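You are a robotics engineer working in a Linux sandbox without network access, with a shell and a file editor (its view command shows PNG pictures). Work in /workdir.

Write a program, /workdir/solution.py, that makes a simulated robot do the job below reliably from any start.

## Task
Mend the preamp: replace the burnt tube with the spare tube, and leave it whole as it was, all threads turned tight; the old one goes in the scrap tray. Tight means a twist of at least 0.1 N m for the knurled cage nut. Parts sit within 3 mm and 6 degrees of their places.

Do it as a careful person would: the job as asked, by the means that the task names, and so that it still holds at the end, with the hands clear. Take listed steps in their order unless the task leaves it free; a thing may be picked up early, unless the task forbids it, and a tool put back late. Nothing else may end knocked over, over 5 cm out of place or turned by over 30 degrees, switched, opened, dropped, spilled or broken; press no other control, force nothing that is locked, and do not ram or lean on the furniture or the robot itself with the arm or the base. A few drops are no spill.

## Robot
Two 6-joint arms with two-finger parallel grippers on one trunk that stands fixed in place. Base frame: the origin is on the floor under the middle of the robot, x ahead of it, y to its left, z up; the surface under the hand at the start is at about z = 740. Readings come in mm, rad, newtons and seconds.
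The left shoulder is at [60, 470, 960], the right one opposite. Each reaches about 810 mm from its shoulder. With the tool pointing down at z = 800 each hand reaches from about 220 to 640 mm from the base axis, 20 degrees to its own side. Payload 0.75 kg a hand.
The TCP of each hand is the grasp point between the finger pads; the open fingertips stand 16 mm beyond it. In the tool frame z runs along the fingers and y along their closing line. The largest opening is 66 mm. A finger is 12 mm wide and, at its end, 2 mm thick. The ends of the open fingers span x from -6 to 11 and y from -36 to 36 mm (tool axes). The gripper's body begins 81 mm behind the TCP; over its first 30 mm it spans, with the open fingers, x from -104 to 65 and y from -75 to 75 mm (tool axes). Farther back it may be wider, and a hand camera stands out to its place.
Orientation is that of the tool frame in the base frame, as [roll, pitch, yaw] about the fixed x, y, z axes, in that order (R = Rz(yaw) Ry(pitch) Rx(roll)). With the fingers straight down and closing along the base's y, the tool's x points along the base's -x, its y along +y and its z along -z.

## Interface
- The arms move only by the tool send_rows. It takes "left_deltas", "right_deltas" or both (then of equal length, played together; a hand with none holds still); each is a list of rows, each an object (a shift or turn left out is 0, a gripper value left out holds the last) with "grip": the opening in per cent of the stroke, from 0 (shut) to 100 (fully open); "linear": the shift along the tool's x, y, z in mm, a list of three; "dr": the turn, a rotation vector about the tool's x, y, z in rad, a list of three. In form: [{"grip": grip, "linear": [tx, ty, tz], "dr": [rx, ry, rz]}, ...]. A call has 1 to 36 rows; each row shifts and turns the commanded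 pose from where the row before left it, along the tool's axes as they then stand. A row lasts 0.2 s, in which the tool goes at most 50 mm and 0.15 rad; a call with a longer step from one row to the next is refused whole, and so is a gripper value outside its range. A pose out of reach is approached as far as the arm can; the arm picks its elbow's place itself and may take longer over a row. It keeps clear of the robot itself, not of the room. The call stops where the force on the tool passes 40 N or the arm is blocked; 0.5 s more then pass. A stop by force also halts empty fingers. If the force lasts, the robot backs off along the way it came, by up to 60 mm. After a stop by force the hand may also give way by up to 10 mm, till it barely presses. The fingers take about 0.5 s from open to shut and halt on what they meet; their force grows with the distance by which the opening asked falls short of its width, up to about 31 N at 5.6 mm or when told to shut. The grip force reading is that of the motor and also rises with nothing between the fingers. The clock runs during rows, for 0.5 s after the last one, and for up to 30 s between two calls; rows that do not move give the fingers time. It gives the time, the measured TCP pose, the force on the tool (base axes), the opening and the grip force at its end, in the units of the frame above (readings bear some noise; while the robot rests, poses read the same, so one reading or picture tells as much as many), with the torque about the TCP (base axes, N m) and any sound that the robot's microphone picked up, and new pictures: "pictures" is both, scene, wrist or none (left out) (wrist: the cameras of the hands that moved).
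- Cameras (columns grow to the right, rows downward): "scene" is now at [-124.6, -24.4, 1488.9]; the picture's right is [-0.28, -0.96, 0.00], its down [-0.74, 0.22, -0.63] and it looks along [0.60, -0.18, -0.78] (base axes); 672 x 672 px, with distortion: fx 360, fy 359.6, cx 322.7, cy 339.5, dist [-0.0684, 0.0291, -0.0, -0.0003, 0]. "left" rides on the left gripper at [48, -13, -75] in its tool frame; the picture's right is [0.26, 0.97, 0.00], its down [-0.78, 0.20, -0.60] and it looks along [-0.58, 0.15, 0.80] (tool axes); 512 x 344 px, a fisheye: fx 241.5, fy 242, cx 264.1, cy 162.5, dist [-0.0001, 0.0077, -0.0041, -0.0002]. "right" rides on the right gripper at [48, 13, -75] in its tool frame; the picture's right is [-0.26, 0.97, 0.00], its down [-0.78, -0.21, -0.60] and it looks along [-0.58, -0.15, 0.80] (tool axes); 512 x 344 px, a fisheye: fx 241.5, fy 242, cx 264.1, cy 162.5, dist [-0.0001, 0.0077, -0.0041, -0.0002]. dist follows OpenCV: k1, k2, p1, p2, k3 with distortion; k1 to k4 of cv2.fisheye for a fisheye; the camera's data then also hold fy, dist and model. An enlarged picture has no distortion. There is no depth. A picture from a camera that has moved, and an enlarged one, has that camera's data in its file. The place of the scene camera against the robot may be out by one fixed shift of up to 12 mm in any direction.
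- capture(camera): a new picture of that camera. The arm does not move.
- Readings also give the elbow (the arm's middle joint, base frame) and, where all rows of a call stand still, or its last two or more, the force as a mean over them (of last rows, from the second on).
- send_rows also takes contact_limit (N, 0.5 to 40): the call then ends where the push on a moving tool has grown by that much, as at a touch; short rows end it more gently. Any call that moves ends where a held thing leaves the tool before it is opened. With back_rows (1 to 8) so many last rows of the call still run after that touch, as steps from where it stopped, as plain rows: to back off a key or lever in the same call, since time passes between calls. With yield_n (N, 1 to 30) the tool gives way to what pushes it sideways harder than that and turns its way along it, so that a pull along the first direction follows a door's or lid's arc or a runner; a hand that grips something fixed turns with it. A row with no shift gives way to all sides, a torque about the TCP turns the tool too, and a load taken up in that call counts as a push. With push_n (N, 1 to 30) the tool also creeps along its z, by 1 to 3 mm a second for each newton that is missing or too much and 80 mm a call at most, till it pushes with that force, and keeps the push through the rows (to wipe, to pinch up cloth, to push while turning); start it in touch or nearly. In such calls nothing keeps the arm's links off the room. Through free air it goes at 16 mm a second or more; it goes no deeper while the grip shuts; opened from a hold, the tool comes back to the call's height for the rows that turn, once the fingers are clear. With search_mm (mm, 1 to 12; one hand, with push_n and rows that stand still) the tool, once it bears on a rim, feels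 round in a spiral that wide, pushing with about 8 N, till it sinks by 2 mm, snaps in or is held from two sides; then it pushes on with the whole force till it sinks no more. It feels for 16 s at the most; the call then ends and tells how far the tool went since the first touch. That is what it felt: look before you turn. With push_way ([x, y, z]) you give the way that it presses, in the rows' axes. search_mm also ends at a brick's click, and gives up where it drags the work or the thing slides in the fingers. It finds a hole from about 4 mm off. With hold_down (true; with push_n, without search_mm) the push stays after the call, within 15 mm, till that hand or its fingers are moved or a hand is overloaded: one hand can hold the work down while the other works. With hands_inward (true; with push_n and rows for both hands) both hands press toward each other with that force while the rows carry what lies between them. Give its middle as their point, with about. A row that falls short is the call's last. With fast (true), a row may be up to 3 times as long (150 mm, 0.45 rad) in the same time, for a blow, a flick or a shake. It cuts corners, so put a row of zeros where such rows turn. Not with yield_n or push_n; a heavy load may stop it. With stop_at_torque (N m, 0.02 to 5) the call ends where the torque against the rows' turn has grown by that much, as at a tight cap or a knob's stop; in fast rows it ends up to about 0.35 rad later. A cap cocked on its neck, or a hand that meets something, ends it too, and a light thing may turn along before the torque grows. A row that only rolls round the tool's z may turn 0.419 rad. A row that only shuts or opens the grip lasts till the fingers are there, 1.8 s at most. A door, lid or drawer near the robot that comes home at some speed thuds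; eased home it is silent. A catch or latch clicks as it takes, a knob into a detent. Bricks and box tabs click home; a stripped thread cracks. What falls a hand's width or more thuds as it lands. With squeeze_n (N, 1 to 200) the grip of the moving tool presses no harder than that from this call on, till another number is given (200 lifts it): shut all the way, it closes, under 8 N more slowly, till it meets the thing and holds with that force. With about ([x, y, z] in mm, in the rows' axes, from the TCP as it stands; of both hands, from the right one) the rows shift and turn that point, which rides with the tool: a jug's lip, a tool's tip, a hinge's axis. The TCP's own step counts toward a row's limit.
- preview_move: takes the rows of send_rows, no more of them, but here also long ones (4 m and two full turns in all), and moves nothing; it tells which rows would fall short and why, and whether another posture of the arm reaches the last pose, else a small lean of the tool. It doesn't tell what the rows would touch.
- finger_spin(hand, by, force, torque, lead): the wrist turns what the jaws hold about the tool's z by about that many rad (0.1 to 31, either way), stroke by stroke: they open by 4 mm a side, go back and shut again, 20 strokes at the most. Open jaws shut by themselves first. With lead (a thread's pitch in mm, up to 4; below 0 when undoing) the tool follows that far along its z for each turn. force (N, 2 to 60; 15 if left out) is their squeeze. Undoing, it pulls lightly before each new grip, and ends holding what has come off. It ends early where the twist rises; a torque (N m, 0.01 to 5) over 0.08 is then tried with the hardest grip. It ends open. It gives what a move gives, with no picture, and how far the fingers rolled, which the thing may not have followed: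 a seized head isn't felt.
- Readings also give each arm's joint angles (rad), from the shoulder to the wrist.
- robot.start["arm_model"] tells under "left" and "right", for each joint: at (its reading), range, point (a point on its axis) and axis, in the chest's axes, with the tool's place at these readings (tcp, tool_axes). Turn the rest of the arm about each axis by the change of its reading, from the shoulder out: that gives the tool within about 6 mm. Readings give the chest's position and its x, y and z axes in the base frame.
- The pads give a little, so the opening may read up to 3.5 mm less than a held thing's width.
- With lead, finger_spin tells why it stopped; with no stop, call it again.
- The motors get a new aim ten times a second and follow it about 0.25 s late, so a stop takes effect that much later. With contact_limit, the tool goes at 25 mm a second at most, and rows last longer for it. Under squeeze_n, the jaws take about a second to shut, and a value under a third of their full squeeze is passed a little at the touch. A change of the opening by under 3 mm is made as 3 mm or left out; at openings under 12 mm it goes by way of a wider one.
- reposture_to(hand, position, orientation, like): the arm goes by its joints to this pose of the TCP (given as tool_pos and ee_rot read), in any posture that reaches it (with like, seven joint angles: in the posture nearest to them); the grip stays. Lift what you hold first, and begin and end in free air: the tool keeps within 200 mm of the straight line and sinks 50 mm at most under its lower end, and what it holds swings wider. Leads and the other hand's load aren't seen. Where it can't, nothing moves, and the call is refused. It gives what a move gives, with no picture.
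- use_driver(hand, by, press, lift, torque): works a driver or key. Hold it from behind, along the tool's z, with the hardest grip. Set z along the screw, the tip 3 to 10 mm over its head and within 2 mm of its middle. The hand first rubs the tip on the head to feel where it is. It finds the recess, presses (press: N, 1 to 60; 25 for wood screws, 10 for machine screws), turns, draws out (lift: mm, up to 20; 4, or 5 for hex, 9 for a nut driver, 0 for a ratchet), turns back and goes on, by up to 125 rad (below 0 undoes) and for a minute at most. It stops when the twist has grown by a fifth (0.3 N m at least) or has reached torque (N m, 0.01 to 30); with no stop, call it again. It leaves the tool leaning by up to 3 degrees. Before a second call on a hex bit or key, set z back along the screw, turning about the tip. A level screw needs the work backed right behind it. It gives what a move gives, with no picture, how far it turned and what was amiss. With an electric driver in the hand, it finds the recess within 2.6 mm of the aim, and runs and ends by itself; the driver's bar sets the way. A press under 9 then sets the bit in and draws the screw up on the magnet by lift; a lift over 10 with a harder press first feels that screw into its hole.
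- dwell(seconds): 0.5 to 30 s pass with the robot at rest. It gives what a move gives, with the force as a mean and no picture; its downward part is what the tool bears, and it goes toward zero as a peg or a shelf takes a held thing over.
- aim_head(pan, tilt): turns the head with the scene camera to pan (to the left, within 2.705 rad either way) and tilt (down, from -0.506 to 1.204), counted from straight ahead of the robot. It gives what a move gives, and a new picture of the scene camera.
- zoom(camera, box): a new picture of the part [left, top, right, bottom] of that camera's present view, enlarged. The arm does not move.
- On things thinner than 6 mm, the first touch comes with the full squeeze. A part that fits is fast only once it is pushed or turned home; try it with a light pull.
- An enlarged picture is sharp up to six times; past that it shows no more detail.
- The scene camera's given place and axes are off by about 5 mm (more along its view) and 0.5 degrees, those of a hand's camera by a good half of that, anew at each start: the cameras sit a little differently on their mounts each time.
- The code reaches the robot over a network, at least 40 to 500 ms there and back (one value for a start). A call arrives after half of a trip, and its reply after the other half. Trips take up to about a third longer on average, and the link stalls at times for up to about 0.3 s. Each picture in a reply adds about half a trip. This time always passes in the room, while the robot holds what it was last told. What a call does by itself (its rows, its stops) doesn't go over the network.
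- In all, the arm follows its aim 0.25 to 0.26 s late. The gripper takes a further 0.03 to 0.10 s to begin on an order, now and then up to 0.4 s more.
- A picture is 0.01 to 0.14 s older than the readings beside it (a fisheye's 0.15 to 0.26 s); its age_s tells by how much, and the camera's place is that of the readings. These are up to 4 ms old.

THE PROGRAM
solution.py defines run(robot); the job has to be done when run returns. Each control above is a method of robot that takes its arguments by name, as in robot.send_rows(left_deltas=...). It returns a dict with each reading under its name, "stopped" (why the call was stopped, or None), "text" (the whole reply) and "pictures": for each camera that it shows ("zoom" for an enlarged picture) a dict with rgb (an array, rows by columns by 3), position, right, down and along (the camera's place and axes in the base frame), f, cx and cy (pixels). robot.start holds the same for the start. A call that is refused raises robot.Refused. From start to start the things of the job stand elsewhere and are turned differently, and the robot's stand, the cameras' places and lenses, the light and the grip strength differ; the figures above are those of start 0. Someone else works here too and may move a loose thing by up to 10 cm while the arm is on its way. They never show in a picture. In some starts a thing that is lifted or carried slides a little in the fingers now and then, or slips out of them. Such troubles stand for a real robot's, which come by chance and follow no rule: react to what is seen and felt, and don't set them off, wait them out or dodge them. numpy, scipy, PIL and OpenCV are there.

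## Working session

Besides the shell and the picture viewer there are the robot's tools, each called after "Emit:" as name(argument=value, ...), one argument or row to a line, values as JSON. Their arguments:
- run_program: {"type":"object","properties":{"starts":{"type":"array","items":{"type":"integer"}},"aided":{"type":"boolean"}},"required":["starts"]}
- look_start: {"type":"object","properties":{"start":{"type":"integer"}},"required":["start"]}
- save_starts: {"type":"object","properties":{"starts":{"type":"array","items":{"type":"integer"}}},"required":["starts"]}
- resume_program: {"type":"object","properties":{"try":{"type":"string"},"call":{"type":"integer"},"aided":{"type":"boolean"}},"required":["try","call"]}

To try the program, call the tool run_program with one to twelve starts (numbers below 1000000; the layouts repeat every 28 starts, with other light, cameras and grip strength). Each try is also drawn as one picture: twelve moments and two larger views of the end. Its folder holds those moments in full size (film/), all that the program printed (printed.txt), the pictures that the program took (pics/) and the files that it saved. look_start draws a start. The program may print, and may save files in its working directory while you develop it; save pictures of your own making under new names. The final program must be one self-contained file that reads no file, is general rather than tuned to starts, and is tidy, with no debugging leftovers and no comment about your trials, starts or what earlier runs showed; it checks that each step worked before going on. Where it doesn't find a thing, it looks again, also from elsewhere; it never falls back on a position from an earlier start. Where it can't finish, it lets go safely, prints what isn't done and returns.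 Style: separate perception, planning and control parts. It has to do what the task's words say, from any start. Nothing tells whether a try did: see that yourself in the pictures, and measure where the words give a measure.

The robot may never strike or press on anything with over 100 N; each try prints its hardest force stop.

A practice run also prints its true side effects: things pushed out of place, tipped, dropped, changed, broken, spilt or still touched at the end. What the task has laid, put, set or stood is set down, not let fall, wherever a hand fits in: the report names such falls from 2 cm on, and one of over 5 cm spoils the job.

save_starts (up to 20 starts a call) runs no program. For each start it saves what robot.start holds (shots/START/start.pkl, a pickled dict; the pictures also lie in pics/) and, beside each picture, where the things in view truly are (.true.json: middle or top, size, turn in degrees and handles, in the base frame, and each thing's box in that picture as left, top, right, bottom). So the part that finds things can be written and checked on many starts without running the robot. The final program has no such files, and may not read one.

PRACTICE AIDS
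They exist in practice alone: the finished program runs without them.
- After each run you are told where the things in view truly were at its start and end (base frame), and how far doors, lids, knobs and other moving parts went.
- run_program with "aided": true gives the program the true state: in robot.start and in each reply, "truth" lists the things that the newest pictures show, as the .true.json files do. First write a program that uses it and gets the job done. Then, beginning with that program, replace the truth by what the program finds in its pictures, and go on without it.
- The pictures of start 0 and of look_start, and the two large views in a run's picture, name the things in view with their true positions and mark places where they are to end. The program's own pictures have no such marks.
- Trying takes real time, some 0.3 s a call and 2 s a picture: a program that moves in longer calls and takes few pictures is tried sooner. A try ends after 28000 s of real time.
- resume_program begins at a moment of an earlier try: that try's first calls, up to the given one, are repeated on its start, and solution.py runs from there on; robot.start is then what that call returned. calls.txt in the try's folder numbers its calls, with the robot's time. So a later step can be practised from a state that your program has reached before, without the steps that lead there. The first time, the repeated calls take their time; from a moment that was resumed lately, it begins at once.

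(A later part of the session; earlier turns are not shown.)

```bash
cd /workdir && cat src/f_job.py
```

```text
# ======================================================================
# Control: the moves that the job is made of
# ======================================================================

WRIST_END, NUT_IN_HAND, AWKWARD = 2.8, np.array([0.7, 0, 11.0]), 3.5


class Worker:
    def __init__(self, robot):
        self.link = Link(robot)
        self.hands = [Hand(self.link, side) for side in ("left", "right")]
        self.bench = Bench(self.link, self.hands)

    # ---- getting about

    @staticmethod
    def home_of(hand):
        return upright((250, 550 * hand.sign, 1080), 0)

    def at_home(self, hand):
        return norm(hand.miss(self.home_of(hand))[:3]) < 40

    def travel(self, hand, goal):
        """Takes the hand to goal round all known things, the other hand having gone out of its way."""
        for other in self.hands:
            if other is not hand and not self.at_home(other):
                self.go(other, self.home_of(other))
        self.go(hand, goal)

    def go(self, hand, goal):
        obstacles, pace = self.bench.obstacles(), 26.0 if hand.held else 40.0
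        for _ in range(3):
            if hand.follow(plan_route(hand, goal, obstacles, pace)):
                return
            if self.link.reply["stopped"]:
                break
        raise Setback(f"the {hand.side} arm was stopped on its way: {self.link.reply['stopped']}")

    def withdraw(self):
        for hand in self.hands:
            if not self.at_home(hand):
                self.go(hand, self.home_of(hand))

    # ---- finding things

    def find_preamp(self):
        self.withdraw()
        for pan, tilt in ((0.25, 0.95), (0.0, 0.85), (0.4, 1.05), (-0.3, 1.0)):
            self.link.call("aim_head", pan=pan, tilt=tilt)
            if self.bench.find_preamp():
                return
        raise Setback("the preamp was not found")

    def calibrate(self, hand):
        """Measures the hand's camera against its fingers, and the arm against the preamp."""
        bench = self.bench
        for station in mount_poses(hand, bench.free, bench.obstacles())[:4]:
            self.travel(hand, station)
            if hand.find_mount():
                break
        else:
            raise Setback(f"the {hand.side} camera does not see its fingers")
        sightings = 0
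        for back, height, yaw in ((40, 270, 0), (40, 240, -60), (80, 290, -30), (60, 260, 40)):
            self.travel(hand, upright(carry(bench.preamp.frame, (-back, 60 * hand.sign, height)), yaw * DEG * hand.sign))
            sightings += bench.bearings(hand)
            if sightings == 2:
                return
        raise Setback(f"the {hand.side} camera does not see the preamp")

    def find(self, thing):
        """Makes sure of a thing's place: by the scene camera, else by the hands' cameras from several sides."""
        bench = self.bench
        bench.survey()
        if thing.place is None and not all(map(self.at_home, self.hands)):
            self.withdraw()
            bench.survey()
        near = bench.preamp.middle * Y if thing.last is None else thing.last[:3, 3]
        points = lattice((200, 560), (-260, 580), TABLE, 210)
        for point in sorted(points, key=lambda point: norm((point - near)[:2]))[:8]:
            if thing.place is not None:
                return
            station = lookout([hand for hand in self.hands if not hand.held], point, bench.obstacles())
            if station:
                station[0].grip(STROKE)
                self.travel(*station)
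                bench.scan(station[0], thing, point)
        if thing.place is None:
            raise Setback(f"the {thing.name} was not found")

    def sight(self, hand, thing):
        """Looks at a thing from where the hand is, before it comes nearer."""
        if self.bench.preamp in (thing, thing.bearer):
            if not self.bench.bearings(hand):
                raise Setback("the preamp is not where it was")
        elif not self.bench.locate(hand, thing):
            thing.lose()
            raise Setback(f"the {thing.name} is not where it was")

    def look(self, hand):
        """Measures the held thing against the fingers and the hand against the preamp."""
        self.bench.measure_hold(hand)
        self.sight(hand, self.bench.preamp)

    # ---- taking and putting

    def reach(self, hand, thing, grasp):
        """Brings the open fingers round a thing, looking as they come."""
        hand.grip(thing.opening)
        self.travel(hand, shifted(thing.frame @ grasp, Z * 55))
        self.sight(hand, thing)
        hand.glide(shifted(thing.frame @ grasp, Z * 27), pace=10)
        self.sight(hand, thing)
        hand.glide(thing.frame @ grasp, pace=5)
        hand.settle(thing.frame @ grasp, across=0.9, height=1.2, tilt=0.02, tries=3)

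    def clasp(self, hand, thing):
        hand.relax(grip_row(0), squeeze_n=thing.squeeze)
        self.check_grip(hand, thing)

    @staticmethod
    def check_grip(hand, thing):
        if abs(hand.opening - thing.width) > 3.5:
            raise Setback(f"the {thing.name} is not between the fingers")

    @staticmethod
    def comes_free(hand, forces):
        """Pulls upwards with these forces in turn; where the thing stays, the hand goes back to where it was."""
        start = hand.frame
        for force in forces:
            for _ in range(3):
                rise = hand.press(force * Z)
                if hand.position[2] > start[2, 3] + 11:
                    return True
                if rise < 1.5:
                    break
        hand.glide(start, pace=4)
        return False

    def take(self, thing, plan):
        hand, rise, plugged = plan.hand, thing.rise if thing.bearer else 45.0, thing.seated and isinstance(thing, Tube)
        self.reach(hand, thing, plan.turn @ plan.grasp)
        start = thing.frame @ plan.turn @ plan.grasp
        self.clasp(hand, thing)
        offset = (inv(hand.frame) @ start)[:3, 3] * [1, 0, 1]
        if plugged and not self.comes_free(hand, (4, 7, 10, 14, 18)):
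            raise Setback("the tube does not come out of its socket")
        hand.held, thing.bearer, thing.place, thing.seated = thing, hand, pose(offset) @ inv(plan.grasp), False
        thing.doubt = 1.5
        hand.glide(shifted(start, Z * 12), shifted(start, Z * rise), pace=8)
        self.bench.measure_hold(hand)

    def parking(self, thing):
        bench = self.bench
        return parking_places(thing, bench.free, bench.obstacles(thing, bench.trunk), bench.preamp.middle)

    def best_for(self, hand, places):
        """The best of the places for the held thing as it is held, or None."""
        return places.best(hand, inv(hand.held.place), hand.held.opening, self.bench.obstacles())[1]

    def fetch(self, thing, goals, hands):
        """Takes a thing up in a grip that suits one of the goals, by way of a handier spot on the table if need be."""
        if thing.bearer in self.hands:
            if thing.bearer in hands and self.best_for(thing.bearer, goals) is not None:
                return thing.bearer
            self.set_down(thing.bearer, self.parking(thing))
        obstacles = self.bench.obstacles(thing)
        plan = plan_carry(hands, thing, goals, obstacles)
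        if plan is None or plan.cost > AWKWARD and thing.bearer is None:
            places = relay_places(hands, thing, self.parking(thing), goals, obstacles)
            relay = plan_carry(self.hands, thing, places, obstacles)
            if relay and (plan is None or relay.cost < 1.5 * plan.cost):
                self.take(thing, relay)
                self.set_down(relay.hand, places)
                plan = plan_carry(hands, thing, goals, obstacles)
        if plan is None:
            raise Setback(f"no hand can carry the {thing.name}")
        self.take(thing, plan)
        return plan.hand

    def release(self, hand, bearer):
        thing, hand.held = hand.held, None
        thing.hand_to(bearer)
        hand.relax(grip_row(thing.opening), {})
        hand.glide(shifted(hand.frame, Z * 40), pace=12)

    def set_down(self, hand, places, vessel=None):
        """Sets the held thing down at the best of the places, on the table or in a vessel, and lets go once it bears."""
        thing, goal = hand.held, self.best_for(hand, places)
        if goal is None:
            raise Setback(f"there is no place for the {thing.name}")
        self.travel(hand, shifted(goal @ inv(thing.place), Z * 45))
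        self.bench.measure_hold(hand)
        if vessel:
            place = inv(vessel.frame) @ goal
            self.sight(hand, vessel)
            goal = vessel.frame @ place
            hand.glide(shifted(goal @ inv(thing.place), Z * 35), pace=8)
        tool = goal @ inv(thing.place)
        hand.glide(shifted(tool, Z * 9), pace=8)
        hand.glide(shifted(tool, -2 * Z), pace=3, push=-Z * (thing.weight + 0.7), rest=1)
        if hand.miss(tool)[2] < -8:
            raise Setback(f"something is in the way of the {thing.name}")
        self.release(hand, vessel)
        if not vessel:
            thing.lay(thing.spot)
            thing.doubt = 3.0

    def seat(self, hand, places):
        """Lowers the held part into its seat on the preamp and presses it home."""
        part, preamp, goal = hand.held, self.bench.preamp, self.best_for(hand, places)
        if goal is None:
            raise Setback(f"the {part.name} cannot be put in as it is held")
        place = inv(preamp.frame) @ goal

        def tool(height, aside=0 * Z):
            return shifted(preamp.frame @ place, Z * height + aside) @ inv(part.place)

        def amiss():
            return carry(part.frame, Z * part.lead) - carry(preamp.frame @ place, Z * part.lead)

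        self.travel(hand, tool(part.rise))
        self.look(hand)
        if isinstance(part, Cage):
            hand.settle(tool(part.rise), across=1.0, height=3, tilt=0.012, tries=3)
        for _ in range(4):
            hand.glide(tool(part.entry + 6), pace=7)
            self.look(hand)
            hand.settle(tool(part.entry + 4), carry(part.place, Z * part.lead), across=0.5, height=2, tilt=0.008, tries=5)
            self.link.sounds, part.doubt = "", 2.0
            hand.glide(tool(part.entry - 8), pace=2.5, rest=1)
            if amiss()[2] > part.entry - 5:
                hand.feel_in()
            if amiss()[2] < part.entry - 4:
                hand.glide(tool(0, amiss() * [1, 1, 0]), pace=2.5, rest=1)
                if self.press_home(hand, place):
                    break
        else:
            raise Setback(f"the {part.name} does not go home")
        self.release(hand, preamp)
        part.place, preamp.doubt = place, 1.5
        self.check_seat(hand, part)

    def press_home(self, hand, place):
        """Presses the held part down; a tube is home when it snaps in, any other part when it is seen to be down."""
        part = hand.held
        for force in part.presses:
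            if "snap" not in self.link.sounds:
                hand.press(-force * Z)
        hand.relax({})
        if isinstance(part, Tube):
            return "snap" in self.link.sounds
        self.look(hand)
        amiss = twist_between(self.bench.preamp.frame @ place, part.frame)
        return amiss[2] < 4 and norm(amiss[3:]) < 0.04

    def check_seat(self, hand, part):
        amiss = self.bench.measure_seat(hand, part)
        part.seated = amiss is None or (norm(amiss[:3]) < 4 and norm(amiss[3:]) < 0.05)
        if not part.seated:
            part.put(twist_pose(amiss, part.middle) @ part.frame)
            raise Setback(f"the {part.name} does not sit in its place")

    # ---- the nuts

    def over_post(self, hand, nut, height, wrist, point=NUT_IN_HAND):
        """The tool with this point of it on the nut's post and its last joint at wrist, as upright as its reach allows."""
        goal = carry(self.bench.preamp.frame, (*nut.seat[:2, 3], height))
        tool = upright(goal, 0)
        for _ in range(4):
            tool = hand.within_reach(shifted(tool, goal - carry(tool, point)))
            tool = tool @ flat(0 * Z, hand.sign * hand.model.postures(tool[None])[0, 5] - wrist)
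        return shifted(tool, goal - carry(tool, point))

    def hand_for(self, nut):
        spot = carry(self.bench.preamp.frame, nut.seat[:3, 3])
        return min(self.hands, key=lambda hand: norm(spot - hand.kinematics.shoulder))

    def grip_on_post(self, hand, nut, wrist):
        return self.over_post(hand, nut, NUT_FOOT + NUT_HEIGHT / 2 + 0.45 * (nut.place[2, 3] - NUT_FOOT), wrist)

    def regrip(self, hand, nut, wrist):
        """Shuts the fingers on a nut on its post with the last joint at wrist, coming from afar or from the last stroke."""
        if norm(hand.miss(self.grip_on_post(hand, nut, wrist))[:3]) > 15:
            self.reach(hand, nut, inv(nut.frame) @ self.grip_on_post(hand, nut, wrist))
        else:
            hand.roll(wrist - hand.wrist, first=[grip_row(nut.opening)])
            self.bench.preamp.doubt = 1.5
            self.sight(hand, nut)
        hand.settle(self.grip_on_post(hand, nut, wrist), NUT_IN_HAND, across=0.8, height=1.4, tilt=0.03)
        self.clasp(hand, nut)

    @staticmethod
    def count_turn(nut, angle):
        nut.place[2, 3] = np.clip(nut.place[2, 3] + PITCH * angle / (2 * np.pi), NUT_FOOT, NUT_FOOT + THREAD)

    def unscrew(self, nut):
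        """Turns a nut off its post and lifts it clear."""
        hand, nut.seated = self.hand_for(nut), False
        for _ in range(12):
            self.regrip(hand, nut, -WRIST_END)
            start, grasp = hand.wrist, inv(nut.frame) @ hand.frame
            hand.roll(WRIST_END - start)
            self.check_grip(hand, nut)
            self.count_turn(nut, hand.wrist - start)
            if nut.place[2, 3] > NUT_FOOT + THREAD - 0.2 and self.comes_free(hand, (3, 4, 5.5)):
                break
        else:
            raise Setback(f"the {nut.name} does not come off")
        hand.held, nut.bearer, nut.place = nut, hand, inv(upright(Z * grasp[2, 3], 0))
        nut.doubt = 2.0
        hand.glide(shifted(hand.frame, Z * 25), pace=10)
        self.bench.measure_hold(hand)

    def screw_on(self, hand):
        """Sets the held nut on its post and turns it till its thread holds against a pull."""
        nut = hand.held

        def tool(foot):
            return self.over_post(hand, nut, foot, WRIST_END, carry(nut.place, 0 * Z))

        self.travel(hand, tool(POST_TOP + 28))
        self.look(hand)
        for push in (5, 6.5, 8, 8, 10):
            hand.glide(tool(POST_TOP + 6), pace=7)
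            self.look(hand)
            hand.settle(tool(POST_TOP + 3), carry(nut.place, 0 * Z), across=0.4, height=1.5, tilt=0.02)
            hand.glide(tool(NUT_FOOT + THREAD - 2), pace=2, rest=1)
            hand.press(-push * Z)
            for _ in range(3):
                if hand.wrist > 1 - WRIST_END:
                    hand.roll(-WRIST_END - hand.wrist, pace=0.25, push=-push * Z, stop_at_torque=0.2)
            if not self.comes_free(hand, (3, 4.5)):
                break
            hand.roll(WRIST_END - hand.wrist)
        else:
            raise Setback(f"the thread of the {nut.name} does not take")
        hand.held, nut.bearer, nut.place = None, self.bench.preamp, shifted(nut.seat, Z * (THREAD - 0.9))

    def tighten(self, nut):
        """Runs a nut down in strokes; the last bit goes in small steps."""
        hand = self.hand_for(nut)
        for _ in range(12):
            self.regrip(hand, nut, WRIST_END)
            start = hand.wrist
            run = min(2 * np.pi * (nut.place[2, 3] - NUT_FOOT) / PITCH - 2.0, start + WRIST_END)
            if run > 0.3:
                hand.roll(-run, pace=0.35, stop_at_torque=0.08)
            tight = self.wind_up(hand, nut)
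            self.count_turn(nut, hand.wrist - start)
            if tight and self.stays_tight(hand, nut):
                break
        else:
            raise Setback(f"the {nut.name} does not come tight")
        hand.relax(grip_row(nut.opening), {})
        hand.glide(shifted(hand.frame, Z * 40), pace=12)
        nut.place, self.bench.preamp.doubt = nut.seat.copy(), 1.5
        amiss = self.bench.measure_seat(hand, nut)
        nut.seated = amiss is None or amiss[2] < 2.2
        if not nut.seated:
            nut.place = shifted(nut.seat, Z * THREAD)
            raise Setback(f"the {nut.name} has jammed on its thread")

    def stays_tight(self, hand, nut):
        """Tells whether a fresh grip meets the twist of a tight nut again."""
        self.regrip(hand, nut, min(hand.wrist + 1.2, WRIST_END))
        twists = []
        while len(twists) < 5 and max(twists, default=0) < 0.24:
            twists.append(hand.wind(-0.15))
        return twists[-1] >= 0.24 or np.median(twists[-3:]) > 0.16

    def wind_up(self, hand, nut):
        """Turns on in small steps to the end of the stroke; tells whether the twist has risen to that of a tight nut."""
        twists = [0.0, 0.0]
        while hand.wrist > 0.2 - WRIST_END and len(twists) < 32:
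            self.check_grip(hand, nut)
            twists.append(hand.wind(-0.2))
            if min(twists[-3:]) > 0.12 or min(twists[-2:]) > 0.17:
                return True
        return False
```

Emit:
run_program(
  starts=[8,11,0,2,35,37,38,39,40,41],
  aided=true,
)

```text
start 8: the program ran to its end; ended at 1400 s after 741 calls; force stops 0; side effects: none; picture: runs/035_start8/film.png
truly, at the start (base frame, mm): clamp bar middle [457.0, 110.0, 868.0], turned -90.0 degrees; tube cage middle [457.0, 110.0, 841.0], turned -90.0 degrees; left tube middle [457.0, 157.0, 830.0], turned -90.0 degrees; spare tube middle [368.0, 334.0, 754.0], turned 16.0 degrees; right tube middle [457.0, 63.0, 830.0], turned -90.0 degrees; knurled cage nut middle [457.0, 198.0, 881.0], turned -90.0 degrees; knurled cage nut middle [457.0, 22.0, 881.0], turned -90.0 degrees; burnt tube middle [457.0, 110.0, 830.0], turned -90.0 degrees; scrap tray top [588.0, -146.0, 744.0], turned -74.0 degrees; tube preamp middle [495.0, 110.0, 811.0], turned -90.0 degrees; tube stand middle [488.0, 321.0, 749.0], turned -52.0 degrees; scrap tray middle [588.0, -146.0, 753.0], turned -74.0 degrees; preamp leaflet middle [752.0, 198.0, 873.0], turned -96.0 degrees
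truly, at the end (base frame, mm): clamp bar middle [453.0, 110.0, 868.0], turned -91.0 degrees; tube cage middle [454.0, 110.0, 841.0], turned -91.0 degrees; left tube middle [454.0, 157.0, 830.0], turned -91.0 degrees; spare tube middle [453.0, 110.0, 830.0], turned 152.0 degrees; right tube middle [452.0, 63.0, 830.0], turned -91.0 degrees; knurled cage nut middle [455.0, 198.0, 881.0], turned -42.0 degrees; knurled cage nut middle [451.0, 22.0, 881.0], turned -61.0 degrees; burnt tube middle [585.0, -146.0, 758.0], turned 169.0 degrees; scrap tray top [588.0, -146.0, 744.0], turned -74.0 degrees
/workdir/devrun.py:79: RuntimeWarning: invalid value encountered in arccos
  return f"{t[:3,3].round()} lean {np.degrees(np.arccos(-t[2,2])):.0f} az {np.degrees(np.arctan2(-t[1,2],-t[0,2])):.0f} cam{'up' if t[2,0]>0 else 'dn'} e{q[2]:.1f} r{q[3]:.1f}"
fit the clamp bar: the clamp bar does not go home.
LEFT 0

start 11: the program ran to its end; ended at 1066 s after 692 calls; force stops 0; side effects: none; picture: runs/035_start11/film.png
truly, at the start (base frame, mm): clamp bar middle [357.0, 10.0, 868.0], turned -90.0 degrees; tube cage middle [357.0, 10.0, 841.0], turned -90.0 degrees; left tube middle [357.0, 57.0, 830.0], turned -90.0 degrees; spare tube middle [252.0, 81.0, 754.0], turned 55.0 degrees; right tube middle [357.0, -37.0, 830.0], turned -90.0 degrees; knurled cage nut middle [357.0, 98.0, 881.0], turned -90.0 degrees; knurled cage nut middle [357.0, -78.0, 881.0], turned -90.0 degrees; burnt tube middle [357.0, 10.0, 830.0], turned -90.0 degrees; scrap tray top [432.0, -233.0, 744.0], turned -92.0 degrees; tube preamp middle [395.0, 10.0, 811.0], turned -90.0 degrees; tube stand middle [412.0, 209.0, 749.0], turned -89.0 degrees; scrap tray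 middle [432.0, -233.0, 753.0], turned -92.0 degrees; preamp leaflet middle [660.0, 22.0, 873.0], turned -105.0 degrees
truly, at the end (base frame, mm): clamp bar middle [353.0, 14.0, 868.0], turned -92.0 degrees; tube cage middle [353.0, 13.0, 841.0], turned -92.0 degrees; left tube middle [355.0, 60.0, 830.0], turned -92.0 degrees; spare tube middle [354.0, 13.0, 830.0], turned 149.0 degrees; right tube middle [352.0, -34.0, 830.0], turned -92.0 degrees; knurled cage nut middle [356.0, 101.0, 881.0], turned -148.0 degrees; knurled cage nut middle [351.0, -75.0, 881.0], turned -110.0 degrees; burnt tube middle [436.0, -227.0, 758.0], turned 5.0 degrees; scrap tray top [433.0, -233.0, 744.0], turned -92.0 degrees; purple t-shirt middle [392.0, 684.0, 766.0], its own corners (two of the hem, then the upper outer ends) [[410.0, 676.0, 741.0], [376.0, 735.0, 741.0], [354.0, 771.0, 745.0], [458.0, 611.0, 741.0]], the middle of its top edge [392.0, 799.0, 741.0], 24% lying open
fit the spare tube: no hand can carry the spare tube.
fit the spare tube: the spare tube does not sit in its place.
LEFT 0

start 0: the program ran to its end; ended at 911 s after 590 calls; force stops 0; side effects: none; picture: runs/035_start0/film.png
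truly, at the start (base frame, mm): clamp bar middle [357.0, -40.0, 868.0], turned -90.0 degrees; tube cage middle [357.0, -40.0, 841.0], turned -90.0 degrees; left tube middle [357.0, 7.0, 830.0], turned -90.0 degrees; spare tube middle [206.0, 57.0, 754.0], turned 8.0 degrees; right tube middle [357.0, -87.0, 830.0], turned -90.0 degrees; knurled cage nut middle [357.0, 48.0, 881.0], turned -90.0 degrees; knurled cage nut middle [357.0, -128.0, 881.0], turned -90.0 degrees; burnt tube middle [357.0, -40.0, 830.0], turned -90.0 degrees; scrap tray top [463.0, -255.0, 744.0], turned -96.0 degrees; tube preamp middle [395.0, -40.0, 811.0], turned -90.0 degrees; scrap tray middle [463.0, -255.0, 753.0], turned -96.0 degrees; tube stand middle [429.0, 227.0, 749.0], turned -117.0 degrees
truly, at the end (base frame, mm): clamp bar middle [356.0, -39.0, 868.0], turned -90.0 degrees; tube cage middle [356.0, -39.0, 841.0], turned -91.0 degrees; left tube middle [356.0, 7.0, 830.0], turned -90.0 degrees; spare tube middle [356.0, -40.0, 830.0], turned -159.0 degrees; right tube middle [356.0, -87.0, 830.0], turned -90.0 degrees; knurled cage nut middle [356.0, 48.0, 881.0], turned -29.0 degrees; knurled cage nut middle [355.0, -128.0, 881.0], turned -131.0 degrees; burnt tube middle [466.0, -252.0, 758.0], turned -11.0 degrees; scrap tray top [463.0, -255.0, 744.0], turned -96.0 degrees; purple t-shirt middle [392.0, 634.0, 766.0], its own corners (two of the hem, then the upper outer ends) [[410.0, 626.0, 741.0], [376.0, 685.0, 741.0], [354.0, 721.0, 745.0], [458.0, 561.0, 741.0]], the middle of its top edge [392.0, 749.0, 741.0], 24% lying open

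LEFT 0

start 2: the program ran to its end; ended at 1063 s after 715 calls; force stops 7, the hardest at 48 N; side effects: pa nut1 is still touched; picture: runs/035_start2/film.png
truly, at the start (base frame, mm): clamp bar middle [457.0, 60.0, 868.0], turned -90.0 degrees; tube cage middle [457.0, 60.0, 841.0], turned -90.0 degrees; left tube middle [457.0, 107.0, 830.0], turned -90.0 degrees; spare tube middle [441.0, 367.0, 754.0], turned 161.0 degrees; right tube middle [457.0, 13.0, 830.0], turned -90.0 degrees; knurled cage nut middle [457.0, 148.0, 881.0], turned -90.0 degrees; knurled cage nut middle [457.0, -28.0, 881.0], turned -90.0 degrees; burnt tube middle [457.0, 60.0, 830.0], turned -90.0 degrees; scrap tray top [490.0, -153.0, 744.0], turned -123.0 degrees; tube stand middle [424.0, 235.0, 749.0], turned -60.0 degrees; scrap tray middle [490.0, -153.0, 753.0], turned -123.0 degrees; tube preamp middle [495.0, 60.0, 811.0], turned -90.0 degrees
truly, at the end (base frame, mm): clamp bar middle [476.0, 83.0, 868.0], turned -88.0 degrees; tube cage middle [476.0, 84.0, 841.0], turned -89.0 degrees; left tube middle [475.0, 130.0, 830.0], turned -89.0 degrees; spare tube middle [476.0, 83.0, 830.0], turned 155.0 degrees; right tube middle [477.0, 36.0, 830.0], turned -89.0 degrees; knurled cage nut middle [474.0, 171.0, 881.0], turned 126.0 degrees; knurled cage nut middle [256.0, -559.0, 1078.0], turned 85.0 degrees; burnt tube middle [493.0, -145.0, 758.0], turned 170.0 degrees; scrap tray top [490.0, -152.0, 744.0], turned -123.0 degrees; purple t-shirt middle [492.0, 734.0, 766.0], its own corners (two of the hem, then the upper outer ends) [[510.0, 726.0, 741.0], [476.0, 785.0, 741.0], [454.0, 821.0, 745.0], [558.0, 661.0, 741.0]], the middle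 of its top edge [492.0, 849.0, 741.0], 24% lying open
screw the right nut tight: the preamp is not where it was.
screw the right nut tight: the thread of the right nut does not ta
screw the right nut tight: there is no place for the right nut.
screw the right nut tight: there is no place for the right nut.
LEFT 1

start 35: the program ran to its end; ended at 871 s after 578 calls; force stops 0; side effects: none; picture: runs/035_start35/film.png
truly, at the start (base frame, mm): clamp bar middle [407.0, 10.0, 868.0], turned -90.0 degrees; tube cage middle [407.0, 10.0, 841.0], turned -90.0 degrees; left tube middle [407.0, 57.0, 830.0], turned -90.0 degrees; spare tube middle [325.0, 94.0, 754.0], turned 169.0 degrees; right tube middle [407.0, -37.0, 830.0], turned -90.0 degrees; knurled cage nut middle [407.0, 98.0, 881.0], turned -90.0 degrees; knurled cage nut middle [407.0, -78.0, 881.0], turned -90.0 degrees; burnt tube middle [407.0, 10.0, 830.0], turned -90.0 degrees; scrap tray top [412.0, -220.0, 744.0], turned -93.0 degrees; scrap tray middle [412.0, -220.0, 753.0], turned -93.0 degrees; tube preamp middle [445.0, 10.0, 811.0], turned -90.0 degrees; tube stand middle [348.0, 245.0, 749.0], turned -67.0 degrees
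truly, at the end (base frame, mm): clamp bar middle [406.0, 11.0, 868.0], turned -90.0 degrees; tube cage middle [407.0, 10.0, 841.0], turned -90.0 degrees; left tube middle [407.0, 57.0, 830.0], turned -90.0 degrees; spare tube middle [407.0, 10.0, 830.0], turned 154.0 degrees; right tube middle [406.0, -37.0, 830.0], turned -90.0 degrees; knurled cage nut middle [407.0, 98.0, 881.0], turned -29.0 degrees; knurled cage nut middle [406.0, -78.0, 881.0], turned -46.0 degrees; burnt tube middle [418.0, -209.0, 758.0], turned 7.0 degrees; scrap tray top [412.0, -220.0, 744.0], turned -93.0 degrees; purple t-shirt middle [442.0, 684.0, 766.0], its own corners (two of the hem, then the upper outer ends) [[460.0, 676.0, 741.0], [426.0, 735.0, 741.0], [404.0, 771.0, 745.0], [508.0, 611.0, 741.0]], the middle of its top edge [442.0, 799.0, 741.0], 24% lying open

LEFT 0

start 37: the program ran to its end; ended at 905 s after 594 calls; force stops 0; side effects: none; picture: runs/035_start37/film.png
truly, at the start (base frame, mm): clamp bar middle [457.0, 110.0, 868.0], turned -90.0 degrees; tube cage middle [457.0, 110.0, 841.0], turned -90.0 degrees; left tube middle [457.0, 157.0, 830.0], turned -90.0 degrees; spare tube middle [351.0, 93.0, 754.0], turned -54.0 degrees; right tube middle [457.0, 63.0, 830.0], turned -90.0 degrees; knurled cage nut middle [457.0, 198.0, 881.0], turned -90.0 degrees; knurled cage nut middle [457.0, 22.0, 881.0], turned -90.0 degrees; burnt tube middle [457.0, 110.0, 830.0], turned -90.0 degrees; scrap tray top [401.0, -108.0, 744.0], turned -129.0 degrees; scrap tray middle [401.0, -108.0, 753.0], turned -129.0 degrees; tube preamp middle [495.0, 110.0, 811.0], turned -90.0 degrees; tube stand middle [330.0, 312.0, 749.0], turned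 -103.0 degrees
truly, at the end (base frame, mm): clamp bar middle [452.0, 113.0, 868.0], turned -92.0 degrees; tube cage middle [453.0, 113.0, 841.0], turned -93.0 degrees; left tube middle [455.0, 159.0, 830.0], turned -93.0 degrees; spare tube middle [452.0, 112.0, 830.0], turned 152.0 degrees; right tube middle [450.0, 65.0, 830.0], turned -93.0 degrees; knurled cage nut middle [457.0, 200.0, 881.0], turned -15.0 degrees; knurled cage nut middle [448.0, 24.0, 881.0], turned -24.0 degrees; burnt tube middle [400.0, -108.0, 758.0], turned -173.0 degrees; scrap tray top [401.0, -108.0, 744.0], turned -129.0 degrees; tube stand middle [330.0, 312.0, 749.0], turned -103.0 degrees

LEFT 0

start 38: the program ran to its end; ended at 939 s after 594 calls; force stops 0; side effects: none; picture: runs/035_start38/film.png
truly, at the start (base frame, mm): clamp bar middle [407.0, 60.0, 868.0], turned -90.0 degrees; tube cage middle [407.0, 60.0, 841.0], turned -90.0 degrees; left tube middle [407.0, 107.0, 830.0], turned -90.0 degrees; spare tube middle [414.0, 244.0, 754.0], turned 113.0 degrees; right tube middle [407.0, 13.0, 830.0], turned -90.0 degrees; knurled cage nut middle [407.0, 148.0, 881.0], turned -90.0 degrees; knurled cage nut middle [407.0, -28.0, 881.0], turned -90.0 degrees; burnt tube middle [407.0, 60.0, 830.0], turned -90.0 degrees; scrap tray top [363.0, -147.0, 744.0], turned -179.0 degrees; scrap tray middle [363.0, -147.0, 753.0], turned -179.0 degrees; tube preamp middle [445.0, 60.0, 811.0], turned -90.0 degrees; tube stand middle [418.0, 342.0, 749.0], turned -71.0 degrees; preamp leaflet middle [699.0, 3.0, 873.0], turned -96.0 degrees
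truly, at the end (base frame, mm): clamp bar middle [407.0, 61.0, 868.0], turned -90.0 degrees; tube cage middle [406.0, 61.0, 841.0], turned -91.0 degrees; left tube middle [407.0, 108.0, 830.0], turned -90.0 degrees; spare tube middle [406.0, 61.0, 830.0], turned 162.0 degrees; right tube middle [406.0, 14.0, 830.0], turned -90.0 degrees; knurled cage nut middle [407.0, 149.0, 881.0], turned -10.0 degrees; knurled cage nut middle [406.0, -27.0, 881.0], turned -37.0 degrees; burnt tube middle [372.0, -148.0, 758.0], turned 84.0 degrees; scrap tray top [363.0, -147.0, 744.0], turned -179.0 degrees; purple t-shirt middle [442.0, 734.0, 766.0], its own corners (two of the hem, then the upper outer ends) [[460.0, 726.0, 741.0], [425.0, 785.0, 741.0], [404.0, 821.0, 745.0], [508.0, 661.0, 741.0]], the middle of its top edge [441.0, 849.0, 741.0], 24% lying open; tube stand middle [418.0, 342.0, 749.0], turned -71.0 degrees

LEFT 0

start 39: the program ran to its end; ended at 1158 s after 629 calls; force stops 0; side effects: none; picture: runs/035_start39/film.png
truly, at the start (base frame, mm): clamp bar middle [357.0, 10.0, 868.0], turned -90.0 degrees; tube cage middle [357.0, 10.0, 841.0], turned -90.0 degrees; left tube middle [357.0, 57.0, 830.0], turned -90.0 degrees; spare tube middle [252.0, 81.0, 754.0], turned 55.0 degrees; right tube middle [357.0, -37.0, 830.0], turned -90.0 degrees; knurled cage nut middle [357.0, 98.0, 881.0], turned -90.0 degrees; knurled cage nut middle [357.0, -78.0, 881.0], turned -90.0 degrees; burnt tube middle [357.0, 10.0, 830.0], turned -90.0 degrees; scrap tray top [432.0, -233.0, 744.0], turned -92.0 degrees; tube preamp middle [395.0, 10.0, 811.0], turned -90.0 degrees; tube stand middle [412.0, 209.0, 749.0], turned -89.0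 degrees; scrap tray middle [432.0, -233.0, 753.0], turned -92.0 degrees; preamp leaflet middle [660.0, 22.0, 873.0], turned -105.0 degrees
truly, at the end (base frame, mm): clamp bar middle [357.0, 10.0, 868.0], turned -91.0 degrees; tube cage middle [357.0, 11.0, 841.0], turned -91.0 degrees; left tube middle [357.0, 58.0, 830.0], turned -91.0 degrees; spare tube middle [357.0, 11.0, 830.0], turned 155.0 degrees; right tube middle [356.0, -36.0, 830.0], turned -91.0 degrees; knurled cage nut middle [358.0, 99.0, 881.0], turned -69.0 degrees; knurled cage nut middle [355.0, -77.0, 881.0], turned -108.0 degrees; burnt tube middle [434.0, -231.0, 758.0], turned 9.0 degrees; scrap tray top [433.0, -233.0, 744.0], turned -92.0 degrees; purple t-shirt middle [392.0, 684.0, 766.0], its own corners (two of the hem, then the upper outer ends) [[410.0, 676.0, 741.0], [376.0, 735.0, 741.0], [354.0, 771.0, 745.0], [458.0, 611.0, 741.0]], the middle of its top edge [392.0, 799.0, 741.0], 24% lying open
take the cage off: the cage has slipped out of the fingers.
screw the left nut tight: the left nut has slipped out of the fing
LEFT 0

start 40: the program ran to its end; ended at 1139 s after 644 calls; force stops 0; side effects: none; picture: runs/035_start40/film.png
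truly, at the start (base frame, mm): clamp bar middle [457.0, 160.0, 868.0], turned -90.0 degrees; tube cage middle [457.0, 160.0, 841.0], turned -90.0 degrees; left tube middle [457.0, 207.0, 830.0], turned -90.0 degrees; spare tube middle [316.0, 296.0, 754.0], turned -110.0 degrees; right tube middle [457.0, 113.0, 830.0], turned -90.0 degrees; knurled cage nut middle [457.0, 248.0, 881.0], turned -90.0 degrees; knurled cage nut middle [457.0, 72.0, 881.0], turned -90.0 degrees; burnt tube middle [457.0, 160.0, 830.0], turned -90.0 degrees; scrap tray top [460.0, -67.0, 744.0], turned -92.0 degrees; scrap tray middle [460.0, -67.0, 753.0], turned -92.0 degrees; tube stand middle [424.0, 347.0, 749.0], turned -111.0 degrees; tube preamp middle [495.0, 160.0, 811.0], turned -90.0 degrees
truly, at the end (base frame, mm): clamp bar middle [457.0, 159.0, 868.0], turned -90.0 degrees; tube cage middle [457.0, 159.0, 841.0], turned -90.0 degrees; left tube middle [456.0, 207.0, 830.0], turned -90.0 degrees; spare tube middle [456.0, 160.0, 830.0], turned 164.0 degrees; right tube middle [456.0, 113.0, 830.0], turned -90.0 degrees; knurled cage nut middle [456.0, 248.0, 881.0], turned -166.0 degrees; knurled cage nut middle [456.0, 72.0, 881.0], turned -79.0 degrees; burnt tube middle [469.0, -76.0, 758.0], turned 29.0 degrees; scrap tray top [460.0, -67.0, 744.0], turned -92.0 degrees; tube stand middle [424.0, 347.0, 749.0], turned -111.0 degrees
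fit the clamp bar: the clamp bar has slipped out of the fingers.
screw the right nut tight: the right nut is not where it was.
LEFT 0

start 41: the program ran to its end; ended at 1209 s after 657 calls; force stops 0; side effects: none; picture: runs/035_start41/film.png
truly, at the start (base frame, mm): clamp bar middle [457.0, 110.0, 868.0], turned -90.0 degrees; tube cage middle [457.0, 110.0, 841.0], turned -90.0 degrees; left tube middle [457.0, 157.0, 830.0], turned -90.0 degrees; spare tube middle [420.0, 335.0, 754.0], turned 129.0 degrees; right tube middle [457.0, 63.0, 830.0], turned -90.0 degrees; knurled cage nut middle [457.0, 198.0, 881.0], turned -90.0 degrees; knurled cage nut middle [457.0, 22.0, 881.0], turned -90.0 degrees; burnt tube middle [457.0, 110.0, 830.0], turned -90.0 degrees; scrap tray top [417.0, -140.0, 744.0], turned -62.0 degrees; tube stand middle [302.0, 199.0, 749.0], turned -91.0 degrees; scrap tray middle [417.0, -140.0, 753.0], turned -62.0 degrees; tube preamp middle [495.0, 110.0, 811.0], turned -90.0 degrees; preamp leaflet middle [726.0, 185.0, 873.0], turned -94.0 degrees
truly, at the end (base frame, mm): clamp bar middle [455.0, 111.0, 868.0], turned -90.0 degrees; tube cage middle [455.0, 111.0, 841.0], turned -90.0 degrees; left tube middle [455.0, 158.0, 830.0], turned -90.0 degrees; spare tube middle [455.0, 111.0, 830.0], turned 153.0 degrees; right tube middle [455.0, 64.0, 830.0], turned -90.0 degrees; knurled cage nut middle [455.0, 199.0, 881.0], turned -16.0 degrees; knurled cage nut middle [455.0, 23.0, 881.0], turned -28.0 degrees; burnt tube middle [422.0, -136.0, 758.0], turned 29.0 degrees; scrap tray top [418.0, -140.0, 744.0], turned -62.0 degrees
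/workdir/devrun.py:79: RuntimeWarning: invalid value encountered in arccos
  return f"{t[:3,3].round()} lean {np.degrees(np.arccos(-t[2,2])):.0f} az {np.degrees(np.arctan2(-t[1,2],-t[0,2])):.0f} cam{'up' if t[2,0]>0 else 'dn'} e{q[2]:.1f} r{q[3]:.1f}"

LEFT 0
```

```bash
cd /workdir && grep -n -E "=====|Setback" runs/035_start2/log.txt | cut -c1-160 | tail -22; grep -E "stop|force" runs/035_start2/log.txt | cut -c1-140 | head -20
```

```text
1:===== orient
30:===== remove right nut
82:===== remove left nut
136:===== remove cage
155:===== remove clamp bar
174:===== scrap
208:===== fit spare tube
248:===== fit clamp bar
288:===== fit cage
332:===== fasten left nut
443:===== fasten right nut
519:Setback while trying to screw the right nut tight: the preamp is not where it was.
520:===== recover
525:===== fasten right nut
598:Setback while trying to screw the right nut tight: the thread of the right nut does not take.
599:===== recover
604:===== fasten right nut
608:Setback while trying to screw the right nut tight: there is no place for the right nut.
609:===== recover
613:===== fasten right nut
617:Setback while trying to screw the right nut tight: there is no place for the right nut.
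618:===== leave
   #375 send_rows: stopped in row 3 (left hand): it sank and bears again, or is held from two sides; the commanded pose is now the measured 
   #569 send_rows: stopped in row 24 (right hand): the torque grew by the amount asked; the commanded pose is now the measured one []
   #585 send_rows: stopped in row 24 (right hand): the force on the tool passed its limit at 40 N (the readings are from after the stop); th
   #633 send_rows: stopped in row 19 (right hand): the force on the tool passed its limit at 40 N (the readings are from after the stop); th
   #648 send_rows: stopped in row 16 (right hand): the force on the tool passed its limit at 40 N (the readings are from after the stop); th
   #649 send_rows: stopped in row 9 (right hand): the force on the tool passed its limit at 40 N (the readings are from after the stop); the
   #667 send_rows: stopped in row 20 (right hand): the force on the tool passed its limit at 40 N (the readings are from after the stop); th
   #682 send_rows: stopped in row 21 (right hand): the force on the tool passed its limit at 40 N (the readings are from after the stop); th
   #699 send_rows: stopped in row 21 (right hand): the force on the tool passed its limit at 48 N (the readings are from after the stop); th
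```

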